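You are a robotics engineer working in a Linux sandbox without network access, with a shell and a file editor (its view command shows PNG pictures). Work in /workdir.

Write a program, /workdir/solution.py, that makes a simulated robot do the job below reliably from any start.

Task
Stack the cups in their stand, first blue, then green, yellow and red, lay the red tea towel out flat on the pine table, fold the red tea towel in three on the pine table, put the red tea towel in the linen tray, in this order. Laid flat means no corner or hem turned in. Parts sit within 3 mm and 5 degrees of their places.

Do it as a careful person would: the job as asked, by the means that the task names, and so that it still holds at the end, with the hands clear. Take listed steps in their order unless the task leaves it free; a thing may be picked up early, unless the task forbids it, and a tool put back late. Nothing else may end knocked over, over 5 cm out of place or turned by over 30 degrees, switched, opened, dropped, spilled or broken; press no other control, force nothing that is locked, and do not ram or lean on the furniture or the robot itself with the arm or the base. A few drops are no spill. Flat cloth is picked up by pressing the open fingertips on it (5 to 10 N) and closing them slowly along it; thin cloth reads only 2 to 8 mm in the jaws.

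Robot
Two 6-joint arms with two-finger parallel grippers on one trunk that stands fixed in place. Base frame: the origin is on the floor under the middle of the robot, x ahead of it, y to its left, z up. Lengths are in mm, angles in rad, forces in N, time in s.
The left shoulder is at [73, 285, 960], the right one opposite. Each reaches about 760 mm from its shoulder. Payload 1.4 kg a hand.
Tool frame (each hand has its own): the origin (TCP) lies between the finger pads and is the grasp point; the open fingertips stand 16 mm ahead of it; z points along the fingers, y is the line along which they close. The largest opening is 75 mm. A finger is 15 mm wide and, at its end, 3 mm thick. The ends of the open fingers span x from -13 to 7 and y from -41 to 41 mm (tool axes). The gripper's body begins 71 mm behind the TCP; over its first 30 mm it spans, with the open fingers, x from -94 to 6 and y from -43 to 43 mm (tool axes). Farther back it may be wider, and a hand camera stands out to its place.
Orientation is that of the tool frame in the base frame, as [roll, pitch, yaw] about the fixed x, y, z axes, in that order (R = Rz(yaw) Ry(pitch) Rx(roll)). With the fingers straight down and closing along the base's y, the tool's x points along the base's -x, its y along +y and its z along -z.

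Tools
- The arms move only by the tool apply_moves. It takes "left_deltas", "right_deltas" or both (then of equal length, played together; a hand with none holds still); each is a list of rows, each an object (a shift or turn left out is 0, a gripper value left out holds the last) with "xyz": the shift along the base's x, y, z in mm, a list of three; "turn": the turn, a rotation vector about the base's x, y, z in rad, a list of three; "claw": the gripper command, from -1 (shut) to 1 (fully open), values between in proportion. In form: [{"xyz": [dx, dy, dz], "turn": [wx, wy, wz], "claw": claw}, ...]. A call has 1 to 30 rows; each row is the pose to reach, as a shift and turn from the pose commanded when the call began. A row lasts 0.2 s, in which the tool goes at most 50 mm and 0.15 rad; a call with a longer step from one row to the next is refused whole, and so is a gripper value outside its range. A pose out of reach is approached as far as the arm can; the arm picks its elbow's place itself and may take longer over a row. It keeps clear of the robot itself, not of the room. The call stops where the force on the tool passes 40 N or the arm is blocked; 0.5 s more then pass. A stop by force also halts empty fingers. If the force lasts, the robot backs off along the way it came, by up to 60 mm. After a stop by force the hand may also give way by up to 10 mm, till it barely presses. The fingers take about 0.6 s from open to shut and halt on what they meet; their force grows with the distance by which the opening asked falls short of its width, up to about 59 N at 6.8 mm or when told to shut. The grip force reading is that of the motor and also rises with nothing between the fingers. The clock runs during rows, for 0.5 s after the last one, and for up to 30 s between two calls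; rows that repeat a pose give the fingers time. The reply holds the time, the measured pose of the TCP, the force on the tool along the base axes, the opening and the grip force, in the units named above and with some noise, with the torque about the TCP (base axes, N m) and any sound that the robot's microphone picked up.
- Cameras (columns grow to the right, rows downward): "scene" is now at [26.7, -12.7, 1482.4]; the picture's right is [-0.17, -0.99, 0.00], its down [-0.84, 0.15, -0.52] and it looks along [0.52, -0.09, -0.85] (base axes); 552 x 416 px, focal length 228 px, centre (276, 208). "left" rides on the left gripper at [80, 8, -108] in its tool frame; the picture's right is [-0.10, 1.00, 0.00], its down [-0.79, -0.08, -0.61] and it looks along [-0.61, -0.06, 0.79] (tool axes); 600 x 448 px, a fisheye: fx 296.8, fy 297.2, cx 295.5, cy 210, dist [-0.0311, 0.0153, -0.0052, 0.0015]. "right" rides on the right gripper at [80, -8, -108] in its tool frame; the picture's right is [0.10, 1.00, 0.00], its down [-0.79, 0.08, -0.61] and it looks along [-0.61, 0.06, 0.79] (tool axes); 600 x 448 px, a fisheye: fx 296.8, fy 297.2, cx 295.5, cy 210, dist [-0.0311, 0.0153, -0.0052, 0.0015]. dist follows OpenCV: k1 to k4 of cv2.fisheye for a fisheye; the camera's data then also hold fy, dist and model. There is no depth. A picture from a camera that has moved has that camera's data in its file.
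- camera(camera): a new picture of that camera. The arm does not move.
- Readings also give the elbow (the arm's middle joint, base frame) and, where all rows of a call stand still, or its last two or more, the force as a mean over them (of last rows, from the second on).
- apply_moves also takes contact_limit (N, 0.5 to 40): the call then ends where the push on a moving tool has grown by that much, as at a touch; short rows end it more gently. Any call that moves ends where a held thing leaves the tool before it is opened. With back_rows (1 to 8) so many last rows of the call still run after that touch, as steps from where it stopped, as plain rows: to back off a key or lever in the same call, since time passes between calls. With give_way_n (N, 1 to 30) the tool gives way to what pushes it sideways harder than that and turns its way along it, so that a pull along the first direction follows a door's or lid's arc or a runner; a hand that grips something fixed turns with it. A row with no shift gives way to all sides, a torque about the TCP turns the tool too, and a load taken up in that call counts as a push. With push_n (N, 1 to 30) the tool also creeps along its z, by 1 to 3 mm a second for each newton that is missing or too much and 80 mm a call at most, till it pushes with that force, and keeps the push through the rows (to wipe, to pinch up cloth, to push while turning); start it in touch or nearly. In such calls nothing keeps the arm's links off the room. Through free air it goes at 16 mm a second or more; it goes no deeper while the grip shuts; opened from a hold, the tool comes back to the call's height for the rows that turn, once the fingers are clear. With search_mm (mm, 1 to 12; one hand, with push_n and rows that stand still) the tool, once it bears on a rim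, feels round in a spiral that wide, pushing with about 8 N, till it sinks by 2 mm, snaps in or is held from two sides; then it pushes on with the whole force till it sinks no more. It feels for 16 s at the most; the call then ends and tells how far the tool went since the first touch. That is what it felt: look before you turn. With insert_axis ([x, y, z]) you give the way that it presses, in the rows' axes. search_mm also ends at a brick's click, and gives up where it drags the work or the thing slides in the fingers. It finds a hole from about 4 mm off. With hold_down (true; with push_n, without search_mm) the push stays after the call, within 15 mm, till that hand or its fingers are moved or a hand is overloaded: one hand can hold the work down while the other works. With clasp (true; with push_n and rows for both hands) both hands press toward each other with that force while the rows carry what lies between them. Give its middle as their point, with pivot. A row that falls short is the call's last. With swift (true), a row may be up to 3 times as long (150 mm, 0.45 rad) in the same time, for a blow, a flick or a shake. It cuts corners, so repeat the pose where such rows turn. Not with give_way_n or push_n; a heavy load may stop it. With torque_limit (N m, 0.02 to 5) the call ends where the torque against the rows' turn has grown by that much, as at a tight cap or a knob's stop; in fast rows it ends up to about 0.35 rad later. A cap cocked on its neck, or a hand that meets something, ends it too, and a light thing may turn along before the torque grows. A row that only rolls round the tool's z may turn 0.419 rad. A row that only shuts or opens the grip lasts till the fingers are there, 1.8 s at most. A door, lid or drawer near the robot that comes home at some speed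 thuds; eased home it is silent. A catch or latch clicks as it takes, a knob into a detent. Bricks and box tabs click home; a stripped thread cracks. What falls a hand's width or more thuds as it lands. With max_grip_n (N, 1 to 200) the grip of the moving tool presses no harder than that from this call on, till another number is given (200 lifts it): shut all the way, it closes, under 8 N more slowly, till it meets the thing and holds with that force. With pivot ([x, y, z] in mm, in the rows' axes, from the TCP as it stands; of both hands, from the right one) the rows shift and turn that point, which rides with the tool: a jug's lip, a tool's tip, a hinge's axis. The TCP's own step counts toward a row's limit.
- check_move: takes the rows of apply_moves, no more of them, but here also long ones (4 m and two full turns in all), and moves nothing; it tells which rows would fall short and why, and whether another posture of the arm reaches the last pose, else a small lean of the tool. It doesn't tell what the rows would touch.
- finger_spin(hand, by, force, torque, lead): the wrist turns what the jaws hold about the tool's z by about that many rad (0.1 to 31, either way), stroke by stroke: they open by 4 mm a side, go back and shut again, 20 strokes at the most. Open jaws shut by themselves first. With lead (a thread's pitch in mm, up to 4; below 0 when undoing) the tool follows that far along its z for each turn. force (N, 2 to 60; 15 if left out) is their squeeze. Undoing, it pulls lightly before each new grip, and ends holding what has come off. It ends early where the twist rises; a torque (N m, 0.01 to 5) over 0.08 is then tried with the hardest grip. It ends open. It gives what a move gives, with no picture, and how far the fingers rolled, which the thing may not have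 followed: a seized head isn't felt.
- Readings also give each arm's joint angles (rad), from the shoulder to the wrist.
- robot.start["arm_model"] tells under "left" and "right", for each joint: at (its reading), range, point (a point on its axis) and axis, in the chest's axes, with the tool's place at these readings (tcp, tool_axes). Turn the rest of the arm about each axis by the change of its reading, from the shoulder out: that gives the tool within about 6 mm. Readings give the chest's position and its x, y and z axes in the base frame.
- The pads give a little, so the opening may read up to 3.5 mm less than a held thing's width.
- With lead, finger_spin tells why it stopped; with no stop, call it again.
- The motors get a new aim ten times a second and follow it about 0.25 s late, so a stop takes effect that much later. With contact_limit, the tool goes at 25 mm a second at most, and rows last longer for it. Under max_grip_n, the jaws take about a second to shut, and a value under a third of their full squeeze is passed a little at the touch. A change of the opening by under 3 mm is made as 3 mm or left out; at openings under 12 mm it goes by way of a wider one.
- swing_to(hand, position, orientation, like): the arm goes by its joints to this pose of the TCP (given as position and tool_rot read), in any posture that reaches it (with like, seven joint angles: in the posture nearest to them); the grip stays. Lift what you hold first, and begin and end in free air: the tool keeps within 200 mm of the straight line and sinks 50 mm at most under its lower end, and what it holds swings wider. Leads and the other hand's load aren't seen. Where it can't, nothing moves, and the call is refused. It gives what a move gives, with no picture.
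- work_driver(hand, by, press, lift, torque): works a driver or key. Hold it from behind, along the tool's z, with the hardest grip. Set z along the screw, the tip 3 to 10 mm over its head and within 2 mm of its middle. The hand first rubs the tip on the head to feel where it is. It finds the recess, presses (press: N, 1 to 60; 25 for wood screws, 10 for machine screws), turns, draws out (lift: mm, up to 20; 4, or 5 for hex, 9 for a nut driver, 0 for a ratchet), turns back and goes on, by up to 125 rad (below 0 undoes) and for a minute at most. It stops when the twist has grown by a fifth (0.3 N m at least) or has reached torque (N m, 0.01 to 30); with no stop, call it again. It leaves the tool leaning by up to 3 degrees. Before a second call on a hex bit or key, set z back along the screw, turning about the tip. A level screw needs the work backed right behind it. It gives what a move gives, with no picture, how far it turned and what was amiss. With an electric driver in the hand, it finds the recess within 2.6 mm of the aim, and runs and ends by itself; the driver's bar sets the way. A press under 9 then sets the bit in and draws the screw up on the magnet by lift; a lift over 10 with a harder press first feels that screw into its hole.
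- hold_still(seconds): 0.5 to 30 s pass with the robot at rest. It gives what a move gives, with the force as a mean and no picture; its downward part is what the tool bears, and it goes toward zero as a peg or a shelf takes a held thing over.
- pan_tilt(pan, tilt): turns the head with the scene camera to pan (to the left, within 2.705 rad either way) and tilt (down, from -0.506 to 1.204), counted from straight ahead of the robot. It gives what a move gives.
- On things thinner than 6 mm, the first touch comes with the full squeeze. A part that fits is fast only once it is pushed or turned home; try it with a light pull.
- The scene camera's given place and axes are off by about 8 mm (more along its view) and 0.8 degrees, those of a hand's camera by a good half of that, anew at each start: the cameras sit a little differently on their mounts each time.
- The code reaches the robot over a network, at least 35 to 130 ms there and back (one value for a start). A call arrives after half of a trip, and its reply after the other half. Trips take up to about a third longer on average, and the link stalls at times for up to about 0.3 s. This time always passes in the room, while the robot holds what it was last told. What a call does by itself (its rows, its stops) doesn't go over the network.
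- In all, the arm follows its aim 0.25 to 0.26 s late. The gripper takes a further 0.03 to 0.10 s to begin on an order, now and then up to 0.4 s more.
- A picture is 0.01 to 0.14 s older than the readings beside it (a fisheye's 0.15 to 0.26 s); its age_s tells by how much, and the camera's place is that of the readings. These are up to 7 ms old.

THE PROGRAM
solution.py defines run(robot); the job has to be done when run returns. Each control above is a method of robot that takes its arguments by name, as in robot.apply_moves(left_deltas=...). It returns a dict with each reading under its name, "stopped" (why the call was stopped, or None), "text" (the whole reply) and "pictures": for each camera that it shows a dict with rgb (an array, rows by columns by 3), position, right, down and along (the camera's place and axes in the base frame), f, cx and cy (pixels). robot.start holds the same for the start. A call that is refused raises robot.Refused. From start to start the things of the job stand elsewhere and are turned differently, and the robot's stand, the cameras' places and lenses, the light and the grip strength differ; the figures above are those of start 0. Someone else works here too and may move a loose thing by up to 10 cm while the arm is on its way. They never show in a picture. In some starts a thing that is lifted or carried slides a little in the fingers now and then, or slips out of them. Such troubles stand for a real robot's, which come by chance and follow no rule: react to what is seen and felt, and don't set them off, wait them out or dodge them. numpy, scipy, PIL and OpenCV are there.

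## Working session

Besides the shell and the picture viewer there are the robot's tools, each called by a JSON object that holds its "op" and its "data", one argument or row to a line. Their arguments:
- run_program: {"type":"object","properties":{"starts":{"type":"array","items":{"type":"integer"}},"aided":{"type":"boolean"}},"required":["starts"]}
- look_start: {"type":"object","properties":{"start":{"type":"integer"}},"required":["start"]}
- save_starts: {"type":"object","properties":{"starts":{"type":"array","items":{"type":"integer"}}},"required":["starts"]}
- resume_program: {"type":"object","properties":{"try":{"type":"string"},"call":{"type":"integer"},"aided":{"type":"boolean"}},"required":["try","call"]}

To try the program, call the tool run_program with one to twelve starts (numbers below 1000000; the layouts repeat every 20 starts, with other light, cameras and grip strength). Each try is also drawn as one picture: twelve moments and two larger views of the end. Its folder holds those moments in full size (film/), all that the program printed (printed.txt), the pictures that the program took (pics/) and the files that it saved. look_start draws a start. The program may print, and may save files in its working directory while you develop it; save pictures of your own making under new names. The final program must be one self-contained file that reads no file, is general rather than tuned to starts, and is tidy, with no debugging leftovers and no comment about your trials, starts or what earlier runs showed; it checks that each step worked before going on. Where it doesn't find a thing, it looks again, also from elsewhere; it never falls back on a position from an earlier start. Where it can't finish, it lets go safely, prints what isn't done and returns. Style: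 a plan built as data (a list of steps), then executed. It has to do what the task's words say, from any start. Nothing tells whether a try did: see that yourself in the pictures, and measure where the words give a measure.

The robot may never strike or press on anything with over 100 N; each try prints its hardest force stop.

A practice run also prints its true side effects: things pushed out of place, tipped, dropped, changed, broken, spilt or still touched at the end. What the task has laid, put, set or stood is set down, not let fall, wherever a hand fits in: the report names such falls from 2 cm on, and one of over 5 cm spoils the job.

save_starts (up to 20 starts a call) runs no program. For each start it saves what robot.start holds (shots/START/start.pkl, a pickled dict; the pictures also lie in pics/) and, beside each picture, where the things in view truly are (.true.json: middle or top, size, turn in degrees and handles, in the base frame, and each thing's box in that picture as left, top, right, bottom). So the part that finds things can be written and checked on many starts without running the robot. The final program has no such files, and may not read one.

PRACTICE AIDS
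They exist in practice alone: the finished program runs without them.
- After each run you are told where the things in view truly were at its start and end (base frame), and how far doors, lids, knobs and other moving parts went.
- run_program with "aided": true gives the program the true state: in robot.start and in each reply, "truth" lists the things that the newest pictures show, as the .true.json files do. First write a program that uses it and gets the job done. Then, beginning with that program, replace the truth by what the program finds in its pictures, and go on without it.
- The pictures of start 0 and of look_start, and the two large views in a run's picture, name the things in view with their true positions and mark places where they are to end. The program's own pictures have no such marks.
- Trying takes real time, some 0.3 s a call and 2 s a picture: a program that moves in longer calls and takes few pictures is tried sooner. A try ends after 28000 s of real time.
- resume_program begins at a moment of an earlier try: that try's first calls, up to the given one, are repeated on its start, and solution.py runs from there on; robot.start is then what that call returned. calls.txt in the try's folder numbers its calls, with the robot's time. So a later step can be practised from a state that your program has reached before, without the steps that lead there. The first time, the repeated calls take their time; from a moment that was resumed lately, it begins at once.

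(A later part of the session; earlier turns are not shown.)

{"op": "run_program", "data": {
  "starts": [202,203,207,208,209,210,211,213,214,216,217,219],
  "aided": true
}}

```text
start 202: the program ran to its end; ended at 1227 s after 571 calls; force stops 0; side effects: none; picture: runs/051_start202/film.png
truly, at the start (base frame, mm): wire cup stand middle [507.0, -183.0, 815.0], turned 107.0 degrees; stacking cup middle [319.0, -455.0, 771.0], turned 127.0 degrees; stacking cup middle [600.0, -391.0, 763.0], turned -85.0 degrees; stacking cup middle [423.0, -471.0, 771.0], turned 23.0 degrees; stacking cup middle [335.0, -236.0, 763.0], turned 112.0 degrees; red tea towel middle [495.0, -53.0, 759.0], its own corners [[491.0, 53.0, 741.0], [443.0, -92.0, 742.0], [469.0, -147.0, 761.0], [581.0, -9.0, 741.0]], 19% lying open; linen tray top [480.0, 345.0, 746.0], turned -90.0 degrees; draining board middle [385.0, -407.0, 744.0], turned -94.0 degrees; linen tray middle [480.0, 345.0, 757.0], turned -90.0 degrees
truly, at the end (base frame, mm): wire cup stand middle [512.0, -182.0, 815.0], turned 106.0 degrees; stacking cup middle [504.0, -184.0, 769.0], turned -166.0 degrees; stacking cup middle [505.0, -184.0, 808.0], turned -164.0 degrees; stacking cup middle [506.0, -184.0, 847.0], turned -165.0 degrees; stacking cup middle [506.0, -184.0, 886.0], turned -164.0 degrees; red tea towel middle [486.0, 349.0, 751.0], its own corners [[637.0, 312.0, 757.0], [629.0, 430.0, 747.0], [344.0, 417.0, 747.0], [371.0, 255.0, 761.0]], 34% lying open; pine table top [515.0, -20.0, 740.0], turned -90.0 degrees; linen tray top [480.0, 345.0, 746.0], turned -90.0 degrees; draining board middle [382.0, -410.0, 744.0], turned -96.0 degrees; linen tray middle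 [480.0, 345.0, 757.0], turned -90.0 degrees
truly, parts that move: door lever turns from 0 (shut) to 40 (open) degrees: -0 at the start, -0 to -0 on the way, -0 at the end
Trying again: the red cup has slipped in the fingers
Trying again: no two opposite corners were found
undone []

start 203: the program ran to its end; ended at 1502 s after 638 calls; force stops 0; side effects: tea towel is still touched; picture: runs/051_start203/film.png
truly, at the start (base frame, mm): wire cup stand middle [585.0, -213.0, 815.0], turned 6.0 degrees; stacking cup middle [626.0, -438.0, 763.0], turned 98.0 degrees; stacking cup middle [317.0, -261.0, 771.0], turned 91.0 degrees; stacking cup middle [393.0, -275.0, 771.0], turned 79.0 degrees; stacking cup middle [342.0, -465.0, 766.0], turned -150.0 degrees; red tea towel middle [465.0, 46.0, 759.0], its own corners [[496.0, 134.0, 742.0], [419.0, 9.0, 741.0], [422.0, -50.0, 750.0], [565.0, 83.0, 741.0]], 21% lying open; linen tray top [480.0, 395.0, 746.0], turned -90.0 degrees; draining board middle [385.0, -348.0, 744.0], turned -93.0 degrees
truly, at the end (base frame, mm): wire cup stand middle [578.0, -214.0, 815.0], turned 7.0 degrees; stacking cup middle [569.0, -216.0, 769.0], turned -172.0 degrees; stacking cup middle [569.0, -216.0, 808.0], turned -173.0 degrees; stacking cup middle [568.0, -216.0, 847.0], turned -173.0 degrees; stacking cup middle [567.0, -216.0, 886.0], turned -173.0 degrees; red tea towel middle [389.0, 99.0, 767.0], its own corners [[249.0, 251.0, 659.0], [576.0, 187.0, 880.0], [564.0, -22.0, 861.0], [278.0, -4.0, 655.0]], 65% lying open; pine table top [515.0, 30.0, 740.0], turned -90.0 degrees; linen tray top [480.0, 395.0, 746.0], turned -90.0 degrees; linen tray middle [480.0, 395.0,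 757.0], turned -90.0 degrees; draining board middle [385.0, -348.0, 744.0], turned -93.0 degrees
truly, parts that move: door lever turns from 0 (shut) to 40 (open) degrees: -0 at the start, -0 to -0 on the way, -0 at the end
Trying again: the right hand cannot reach [631.   5. 955.]
Trying again: the right hand cannot reach [631.   5. 955.]
Trying again: the left hand has no room to pinch
Trying again: the right hand cannot reach [631.   5. 955.]
Trying again: no two opposite corners were found
TIME LIMIT

start 207: the program ran to its end; ended at 893 s after 401 calls; force stops 0; side effects: none; picture: runs/051_start207/film.png
truly, at the start (base frame, mm): wire cup stand middle [619.0, -316.0, 815.0], turned -160.0 degrees; stacking cup middle [458.0, -422.0, 766.0], turned -70.0 degrees; stacking cup middle [285.0, -241.0, 771.0], turned -52.0 degrees; stacking cup middle [344.0, -433.0, 769.0], turned 43.0 degrees; stacking cup middle [559.0, -122.0, 763.0], turned 108.0 degrees; red tea towel middle [441.0, -3.0, 759.0], its own corners [[476.0, 97.0, 741.0], [379.0, -28.0, 742.0], [389.0, -88.0, 752.0], [526.0, 7.0, 742.0]], 18% lying open; pine table top [465.0, 30.0, 740.0], turned -90.0 degrees; linen tray top [430.0, 395.0, 746.0], turned -90.0 degrees; draining board middle [345.0, -325.0, 744.0], turned -90.0 degrees; linen tray middle [430.0, 395.0, 757.0], turned -90.0 degrees
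truly, at the end (base frame, mm): wire cup stand middle [618.0, -316.0, 815.0], turned -160.0 degrees; stacking cup middle [609.0, -321.0, 769.0], turned -159.0 degrees; stacking cup middle [608.0, -320.0, 808.0], turned -159.0 degrees; stacking cup middle [609.0, -320.0, 847.0], turned -159.0 degrees; stacking cup middle [608.0, -320.0, 886.0], turned -159.0 degrees; red tea towel middle [423.0, 400.0, 751.0], its own corners [[570.0, 350.0, 761.0], [564.0, 480.0, 747.0], [332.0, 474.0, 747.0], [285.0, 326.0, 760.0]], 33% lying open; pine table top [465.0, 30.0, 740.0], turned -90.0 degrees; linen tray top [430.0, 395.0, 746.0], turned -90.0 degrees; draining board middle [345.0, -325.0, 744.0], turned -90.0 degrees; linen tray middle [430.0, 395.0, 757.0], turned -90.0 degrees
truly, parts that move: door lever turns from 0 (shut) to 40 (open) degrees: -0 at the start, -0 to -0 on the way, -0 at the end
Trying again: the right hand cannot reach [ 725. -143.  753.]
undone []

start 208: the program ran to its end; ended at 1501 s after 615 calls; force stops 0; side effects: tea towel is still touched; picture: runs/051_start208/film.png
truly, at the start (base frame, mm): wire cup stand middle [548.0, -327.0, 815.0], turned 0.0 degrees; stacking cup middle [508.0, -496.0, 771.0], turned 162.0 degrees; stacking cup middle [363.0, -233.0, 763.0], turned 93.0 degrees; stacking cup middle [406.0, -425.0, 771.0], turned 160.0 degrees; stacking cup middle [392.0, -532.0, 771.0], turned 76.0 degrees; red tea towel middle [476.0, -110.0, 760.0], its own corners [[513.0, -17.0, 741.0], [416.0, -124.0, 741.0], [418.0, -182.0, 761.0], [569.0, -102.0, 742.0]], 19% lying open; pine table top [515.0, -120.0, 740.0], turned -90.0 degrees; linen tray top [480.0, 245.0, 746.0], turned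 -90.0 degrees; draining board middle [467.0, -494.0, 744.0], turned -100.0 degrees; linen tray middle [480.0, 245.0, 757.0], turned -90.0 degrees
truly, at the end (base frame, mm): wire cup stand middle [545.0, -327.0, 815.0], turned 0.0 degrees; stacking cup middle [536.0, -327.0, 847.0], turned -180.0 degrees; stacking cup middle [535.0, -327.0, 886.0], turned -180.0 degrees; red tea towel middle [593.0, 59.0, 761.0], its own corners [[549.0, -86.0, 745.0], [600.0, 83.0, 741.0], [421.0, -4.0, 756.0], [690.0, 84.0, 775.0]], 22% lying open; pine table top [515.0, -120.0, 740.0], turned -90.0 degrees; linen tray top [480.0, 245.0, 746.0], turned -90.0 degrees; linen tray middle [480.0, 245.0, 757.0], turned -90.0 degrees; door middle [-100.0, 672.0, 999.0], turned to 0.0 degrees (shut 0.0, open 100.0)
truly, parts that move: door lever turns from 0 (shut) to 40 (open) degrees: -0 at the start, -0 to -0 on the way, -0 at the end; door turns from 0 (shut) to 100 (open) degrees: 0 at the start, 0 to 0 on the way, 0 at the end
Trying again: the yellow cup is not where it was
Trying again: no two opposite corners were found
Trying again: the left hand has no room to pinch
Trying again: no two opposite corners were found
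Trying again: the right hand cannot reach [ 631. -111.  954.]
Trying again: no two opposite corners were found
TIME LIMIT

start 209: the program ran to its end; ended at 773 s after 417 calls; force stops 0; side effects: none; picture: runs/051_start209/film.png
truly, at the start (base frame, mm): wire cup stand middle [539.0, -207.0, 815.0], turned -79.0 degrees; stacking cup middle [617.0, -365.0, 763.0], turned -149.0 degrees; stacking cup middle [279.0, -212.0, 763.0], turned -41.0 degrees; stacking cup middle [371.0, -215.0, 766.0], turned 134.0 degrees; stacking cup middle [294.0, -393.0, 771.0], turned 155.0 degrees; red tea towel middle [443.0, -34.0, 761.0], its own corners [[472.0, 60.0, 741.0], [373.0, -61.0, 742.0], [386.0, -118.0, 759.0], [523.0, -18.0, 741.0]], 21% lying open; pine table top [465.0, 30.0, 740.0], turned -90.0 degrees; linen tray top [430.0, 395.0, 746.0], turned -90.0 degrees; draining board middle [344.0, -333.0, 744.0], turned -84.0 degrees; linen tray middle [430.0, 395.0, 757.0], turned -90.0 degrees
truly, at the end (base frame, mm): wire cup stand middle [535.0, -207.0, 815.0], turned -79.0 degrees; stacking cup middle [526.0, -209.0, 769.0], turned -168.0 degrees; stacking cup middle [526.0, -209.0, 808.0], turned -169.0 degrees; stacking cup middle [527.0, -209.0, 847.0], turned -169.0 degrees; stacking cup middle [527.0, -209.0, 886.0], turned -170.0 degrees; red tea towel middle [426.0, 397.0, 751.0], its own corners [[563.0, 344.0, 762.0], [583.0, 457.0, 748.0], [286.0, 475.0, 747.0], [293.0, 320.0, 761.0]], 34% lying open; pine table top [465.0, 30.0, 740.0], turned -90.0 degrees; linen tray top [430.0, 395.0, 746.0], turned -90.0 degrees; draining board middle [344.0, -333.0, 744.0], turned -84.0 degrees; linen tray middle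 [430.0, 395.0, 757.0], turned -90.0 degrees
truly, parts that move: door lever turns from 0 (shut) to 40 (open) degrees: -0 at the start, -0 to -0 on the way, -0 at the end
Trying again: the blue cup is not where it was
undone []

start 210: the program ran to its end; ended at 615 s after 296 calls; force stops 0; side effects: none; picture: runs/051_start210/film.png
truly, at the start (base frame, mm): wire cup stand middle [608.0, -219.0, 815.0], turned -148.0 degrees; stacking cup middle [590.0, -329.0, 763.0], turned -1.0 degrees; stacking cup middle [262.0, -282.0, 771.0], turned -129.0 degrees; stacking cup middle [493.0, -161.0, 763.0], turned 162.0 degrees; stacking cup middle [258.0, -383.0, 771.0], turned -170.0 degrees; red tea towel middle [467.0, 40.0, 758.0], its own corners [[482.0, 140.0, 741.0], [410.0, 10.0, 741.0], [428.0, -46.0, 759.0], [552.0, 83.0, 742.0]], 18% lying open; pine table top [465.0, 30.0, 740.0], turned -90.0 degrees; linen tray top [430.0, 395.0, 746.0], turned -90.0 degrees; draining board middle [336.0, -333.0, 744.0], turned -88.0 degrees; linen tray middle [430.0, 395.0, 757.0], turned -90.0 degrees
truly, at the end (base frame, mm): wire cup stand middle [608.0, -218.0, 815.0], turned -148.0 degrees; stacking cup middle [601.0, -223.0, 769.0], turned -149.0 degrees; stacking cup middle [600.0, -223.0, 808.0], turned -148.0 degrees; stacking cup middle [600.0, -224.0, 847.0], turned -148.0 degrees; stacking cup middle [599.0, -225.0, 886.0], turned -148.0 degrees; red tea towel middle [437.0, 398.0, 751.0], its own corners [[590.0, 348.0, 757.0], [587.0, 466.0, 748.0], [289.0, 471.0, 747.0], [313.0, 319.0, 770.0]], 34% lying open; pine table top [465.0, 30.0, 740.0], turned -90.0 degrees; linen tray top [430.0, 395.0, 746.0],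 turned -90.0 degrees; draining board middle [336.0, -333.0, 744.0], turned -88.0 degrees; linen tray middle [430.0, 395.0, 757.0], turned -90.0 degrees
truly, parts that move: door lever turns from 0 (shut) to 40 (open) degrees: -0 at the start, -0 to -0 on the way, -0 at the end
undone []

start 211: the program ran to its end; ended at 779 s after 390 calls; force stops 0; side effects: none; picture: runs/051_start211/film.png
truly, at the start (base frame, mm): wire cup stand middle [675.0, -100.0, 815.0], turned 167.0 degrees; stacking cup middle [679.0, -258.0, 763.0], turned 97.0 degrees; stacking cup middle [577.0, -351.0, 763.0], turned 8.0 degrees; stacking cup middle [503.0, -226.0, 771.0], turned 22.0 degrees; stacking cup middle [372.0, -207.0, 771.0], turned 22.0 degrees; red tea towel middle [480.0, 133.0, 758.0], its own corners [[474.0, 227.0, 741.0], [431.0, 89.0, 742.0], [471.0, 36.0, 758.0], [564.0, 210.0, 742.0]], 21% lying open; pine table top [515.0, 80.0, 740.0], turned -90.0 degrees; linen tray top [480.0, 445.0, 746.0], turned -90.0 degrees; draining board middle [418.0, -288.0, 744.0], turned -112.0 degrees; linen tray middle [480.0, 445.0, 757.0], turned -90.0 degrees
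truly, at the end (base frame, mm): wire cup stand middle [673.0, -101.0, 815.0], turned 168.0 degrees; stacking cup middle [664.0, -97.0, 769.0], turned 167.0 degrees; stacking cup middle [665.0, -96.0, 808.0], turned 166.0 degrees; stacking cup middle [664.0, -96.0, 847.0], turned 166.0 degrees; stacking cup middle [663.0, -96.0, 886.0], turned 167.0 degrees; red tea towel middle [476.0, 451.0, 753.0], its own corners [[620.0, 389.0, 764.0], [636.0, 488.0, 747.0], [341.0, 523.0, 747.0], [337.0, 382.0, 769.0]], 32% lying open; pine table top [515.0, 80.0, 740.0], turned -90.0 degrees; linen tray top [480.0, 445.0, 746.0], turned -90.0 degrees; linen tray middle [480.0, 445.0, 757.0], turned -90.0 degrees; draining board middle [418.0, -288.0, 744.0], turned -112.0 degrees
truly, parts that move: door lever turns from 0 (shut) to 40 (open) degrees: -0 at the start, -0 to -0 on the way, -0 at the end
Trying again: the left hand was stopped on its way
Trying again: the cup does not go into the stand
undone []

start 213: the program ran to its end; ended at 1500 s after 800 calls; force stops 0; side effects: none; picture: runs/051_start213/film.png
truly, at the start (base frame, mm): wire cup stand middle [613.0, -238.0, 815.0], turned 66.0 degrees; stacking cup middle [478.0, -339.0, 771.0], turned -104.0 degrees; stacking cup middle [368.0, -303.0, 771.0], turned 18.0 degrees; stacking cup middle [442.0, -195.0, 763.0], turned 138.0 degrees; stacking cup middle [388.0, -487.0, 767.0], turned -165.0 degrees; red tea towel middle [517.0, 10.0, 759.0], its own corners [[528.0, 118.0, 741.0], [457.0, -12.0, 742.0], [483.0, -83.0, 755.0], [610.0, 30.0, 741.0]], 20% lying open; linen tray top [530.0, 345.0, 746.0], turned -90.0 degrees; draining board middle [445.0, -375.0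, 744.0], turned -90.0 degrees
truly, at the end (base frame, mm): wire cup stand middle [613.0, -238.0, 815.0], turned 66.0 degrees; stacking cup middle [626.0, -319.0, 763.0], turned 149.0 degrees; stacking cup middle [368.0, -303.0, 771.0], turned 18.0 degrees; stacking cup middle [490.0, -422.0, 771.0], turned 163.0 degrees; red tea towel middle [567.0, 29.0, 743.0], its own corners [[438.0, -114.0, 741.0], [765.0, -53.0, 741.0], [757.0, 201.0, 758.0], [335.0, 135.0, 750.0]], 91% lying open; pine table top [564.0, -20.0, 740.0], turned -90.0 degrees; linen tray top [530.0, 345.0, 746.0], turned -90.0 degrees; draining board middle [445.0, -375.0, 744.0], turned -90.0 degrees; linen tray middle [530.0, 345.0, 757.0], turned -90.0 degrees
truly, parts that move: door lever turns from 0 (shut) to 40 (open) degrees: -0 at the start, -0 to -0 on the way, -0 at the end; door turns from 0 (shut) to 100 (open) degrees: 0 at the start, 0 to 0 on the way, 0 at the end
Trying again: the blue cup is not where it was
Could not stack the blue cup: the blue cup could not be stacked
undone ['stack the blue cup', 'stack the green cup', 'stack the yellow cup', 'stack the red cup', 'lay the towel out flat', 'fold the towel in three', 'put the towel in the tray']
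TIME LIMIT

start 214: the program ran to its end; ended at 1507 s after 667 calls; force stops 0; side effects: tea towel is still touched; picture: runs/051_start214/film.png
truly, at the start (base frame, mm): wire cup stand middle [601.0, -274.0, 815.0], turned -165.0 degrees; stacking cup middle [469.0, -226.0, 763.0], turned 143.0 degrees; stacking cup middle [324.0, -215.0, 763.0], turned -77.0 degrees; stacking cup middle [525.0, -447.0, 763.0], turned -63.0 degrees; stacking cup middle [325.0, -499.0, 771.0], turned -4.0 degrees; red tea towel middle [497.0, -79.0, 759.0], its own corners [[498.0, 27.0, 741.0], [442.0, -117.0, 742.0], [472.0, -172.0, 762.0], [583.0, -54.0, 742.0]], 19% lying open; pine table top [464.0, -70.0, 740.0], turned -90.0 degrees; linen tray top [430.0, 295.0, 746.0], turned -90.0 degrees; draining board middle [339.0, -426.0, 744.0], turned -93.0 degrees; linen tray middle [430.0, 295.0, 757.0], turned -90.0 degrees
truly, at the end (base frame, mm): wire cup stand middle [597.0, -272.0, 815.0], turned -164.0 degrees; stacking cup middle [589.0, -275.0, 769.0], turned -164.0 degrees; stacking cup middle [589.0, -275.0, 808.0], turned -163.0 degrees; stacking cup middle [588.0, -274.0, 847.0], turned -163.0 degrees; stacking cup middle [588.0, -273.0, 886.0], turned -162.0 degrees; red tea towel middle [209.0, 38.0, 913.0], its own corners [[136.0, 136.0, 712.0], [248.0, 66.0, 1065.0], [253.0, -62.0, 1098.0], [217.0, -78.0, 691.0]], 11% lying open; pine table top [464.0, -70.0, 740.0], turned -90.0 degrees; linen tray top [430.0, 295.0, 746.0], turned -90.0 degrees
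truly, parts that move: door lever turns from 0 (shut) to 40 (open) degrees: -0 at the start, -0 to -0 on the way, -0 at the end
Trying again: the yellow cup is not where it was
Trying again: the towel slipped
Trying again: the left hand cannot reach [723. 151. 751.]
Trying again: the towel slipped
Trying again: the towel slipped
Trying again: the left hand cannot reach [714. 146. 751.]
Trying again: the towel is not where it was
TIME LIMIT

start 216: the program ran to its end; ended at 679 s after 314 calls; force stops 0; side effects: none; picture: runs/051_start216/film.png
truly, at the start (base frame, mm): wire cup stand middle [527.0, -200.0, 815.0], turned -34.0 degrees; stacking cup middle [570.0, -445.0, 763.0], turned 174.0 degrees; stacking cup middle [327.0, -292.0, 771.0], turned 33.0 degrees; stacking cup middle [600.0, -325.0, 763.0], turned 151.0 degrees; stacking cup middle [332.0, -505.0, 767.0], turned -5.0 degrees; red tea towel middle [522.0, -39.0, 759.0], its own corners [[515.0, 51.0, 741.0], [475.0, -89.0, 741.0], [523.0, -140.0, 755.0], [576.0, 18.0, 741.0]], 21% lying open; pine table top [514.0, -20.0, 740.0], turned -90.0 degrees; linen tray top [480.0, 345.0, 746.0], turned -90.0 degrees; draining board middle [400.0, -387.0, 744.0], turned -90.0 degrees
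truly, at the end (base frame, mm): wire cup stand middle [529.0, -199.0, 815.0], turned -35.0 degrees; stacking cup middle [524.0, -207.0, 769.0], turned -126.0 degrees; stacking cup middle [524.0, -209.0, 808.0], turned -125.0 degrees; stacking cup middle [524.0, -209.0, 847.0], turned -125.0 degrees; stacking cup middle [522.0, -208.0, 886.0], turned -126.0 degrees; red tea towel middle [471.0, 340.0, 752.0], its own corners [[614.0, 270.0, 768.0], [615.0, 418.0, 747.0], [339.0, 415.0, 747.0], [342.0, 269.0, 748.0]], 33% lying open; pine table top [514.0, -20.0, 740.0], turned -90.0 degrees; linen tray top [480.0, 345.0, 746.0], turned -90.0 degrees; draining board middle [400.0, -387.0, 744.0], turned -90.0 degrees; linen tray middle [480.0, 345.0, 757.0], turned -90.0 degrees
truly, parts that move: door lever turns from 0 (shut) to 40 (open) degrees: -0 at the start, -0 to -0 on the way, -0 at the end
Trying again: the towel is not where it was
undone []

start 217: the program ran to its end; ended at 1050 s after 475 calls; force stops 0; side effects: none; picture: runs/051_start217/film.png
truly, at the start (base frame, mm): wire cup stand middle [572.0, -366.0, 815.0], turned 50.0 degrees; stacking cup middle [357.0, -244.0, 763.0], turned -12.0 degrees; stacking cup middle [496.0, -586.0, 767.0], turned -140.0 degrees; stacking cup middle [445.0, -342.0, 763.0], turned 159.0 degrees; stacking cup middle [295.0, -563.0, 769.0], turned 34.0 degrees; red tea towel middle [518.0, -160.0, 757.0], its own corners [[542.0, -67.0, 741.0], [457.0, -188.0, 741.0], [475.0, -255.0, 762.0], [599.0, -106.0, 741.0]], 21% lying open; linen tray top [480.0, 245.0, 746.0], turned -90.0 degrees; draining board middle [395.0, -475.0, 744.0], turned -90.0 degrees; linen tray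 middle [480.0, 245.0, 757.0], turned -90.0 degrees
truly, at the end (base frame, mm): wire cup stand middle [573.0, -366.0, 815.0], turned 50.0 degrees; stacking cup middle [565.0, -359.0, 769.0], turned 138.0 degrees; stacking cup middle [565.0, -360.0, 808.0], turned 140.0 degrees; stacking cup middle [566.0, -362.0, 847.0], turned 140.0 degrees; stacking cup middle [567.0, -362.0, 886.0], turned 139.0 degrees; red tea towel middle [475.0, 244.0, 752.0], its own corners [[354.0, 164.0, 754.0], [360.0, 294.0, 747.0], [624.0, 316.0, 748.0], [606.0, 193.0, 758.0]], 32% lying open; pine table top [514.0, -120.0, 740.0], turned -90.0 degrees; linen tray top [480.0, 245.0, 746.0], turned -90.0 degrees; draining board middle [395.0, -475.0, 744.0], turned -90.0 degrees; linen tray middle [480.0, 245.0, 757.0], turned -90.0 degrees; door middle [-100.0, 672.0, 999.0], turned to 0.0 degrees (shut 0.0, open 100.0)
truly, parts that move: door lever turns from 0 (shut) to 40 (open) degrees: -0 at the start, -0 to -0 on the way, -0 at the end; door turns from 0 (shut) to 100 (open) degrees: 0 at the start, 0 to 0 on the way, 0 at the end
undone []

start 219: the program ran to its end; ended at 1504 s after 666 calls; force stops 0; side effects: tea towel is still touched; picture: runs/051_start219/film.png
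truly, at the start (base frame, mm): wire cup stand middle [723.0, -147.0, 815.0], turned -68.0 degrees; stacking cup middle [439.0, -391.0, 766.0], turned -61.0 degrees; stacking cup middle [372.0, -240.0, 771.0], turned -7.0 degrees; stacking cup middle [465.0, -195.0, 771.0], turned 91.0 degrees; stacking cup middle [333.0, -349.0, 767.0], turned 117.0 degrees; red tea towel middle [563.0, -15.0, 760.0], its own corners [[623.0, 65.0, 741.0], [501.0, -11.0, 741.0], [490.0, -76.0, 756.0], [671.0, -4.0, 741.0]], 23% lying open; pine table top [565.0, 30.0, 740.0], turned -90.0 degrees; linen tray top [530.0, 395.0, 746.0], turned -90.0 degrees; draining board middle [440.0, -273.0, 744.0], turned -91.0 degrees
truly, at the end (base frame, mm): wire cup stand middle [721.0, -148.0, 815.0], turned -67.0 degrees; stacking cup middle [712.0, -152.0, 769.0], turned -158.0 degrees; stacking cup middle [713.0, -153.0, 808.0], turned -156.0 degrees; stacking cup middle [712.0, -153.0, 847.0], turned -155.0 degrees; stacking cup middle [713.0, -153.0, 886.0], turned -156.0 degrees; red tea towel middle [428.0, 229.0, 761.0], its own corners [[548.0, 197.0, 742.0], [350.0, 392.0, 784.0], [498.0, 345.0, 747.0], [447.0, -3.0, 741.0]], 36% lying open; pine table top [565.0, 30.0, 740.0], turned -90.0 degrees; linen tray top [530.0, 395.0, 746.0], turned -90.0 degrees; linen tray middle [530.0, 395.0, 757.0], turned -90.0 degrees; draining board middle [440.0, -273.0, 744.0], turned -91.0 degrees
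truly, parts that move: door lever turns from 0 (shut) to 40 (open) degrees: -0 at the start, -0 to -0 on the way, -0 at the end
Could not fold the towel in three: the towel is not folded in three
Trying again: the right hand cannot reach [679.  41. 955.]
Trying again: the right hand has no room to pinch
TIME LIMIT
```

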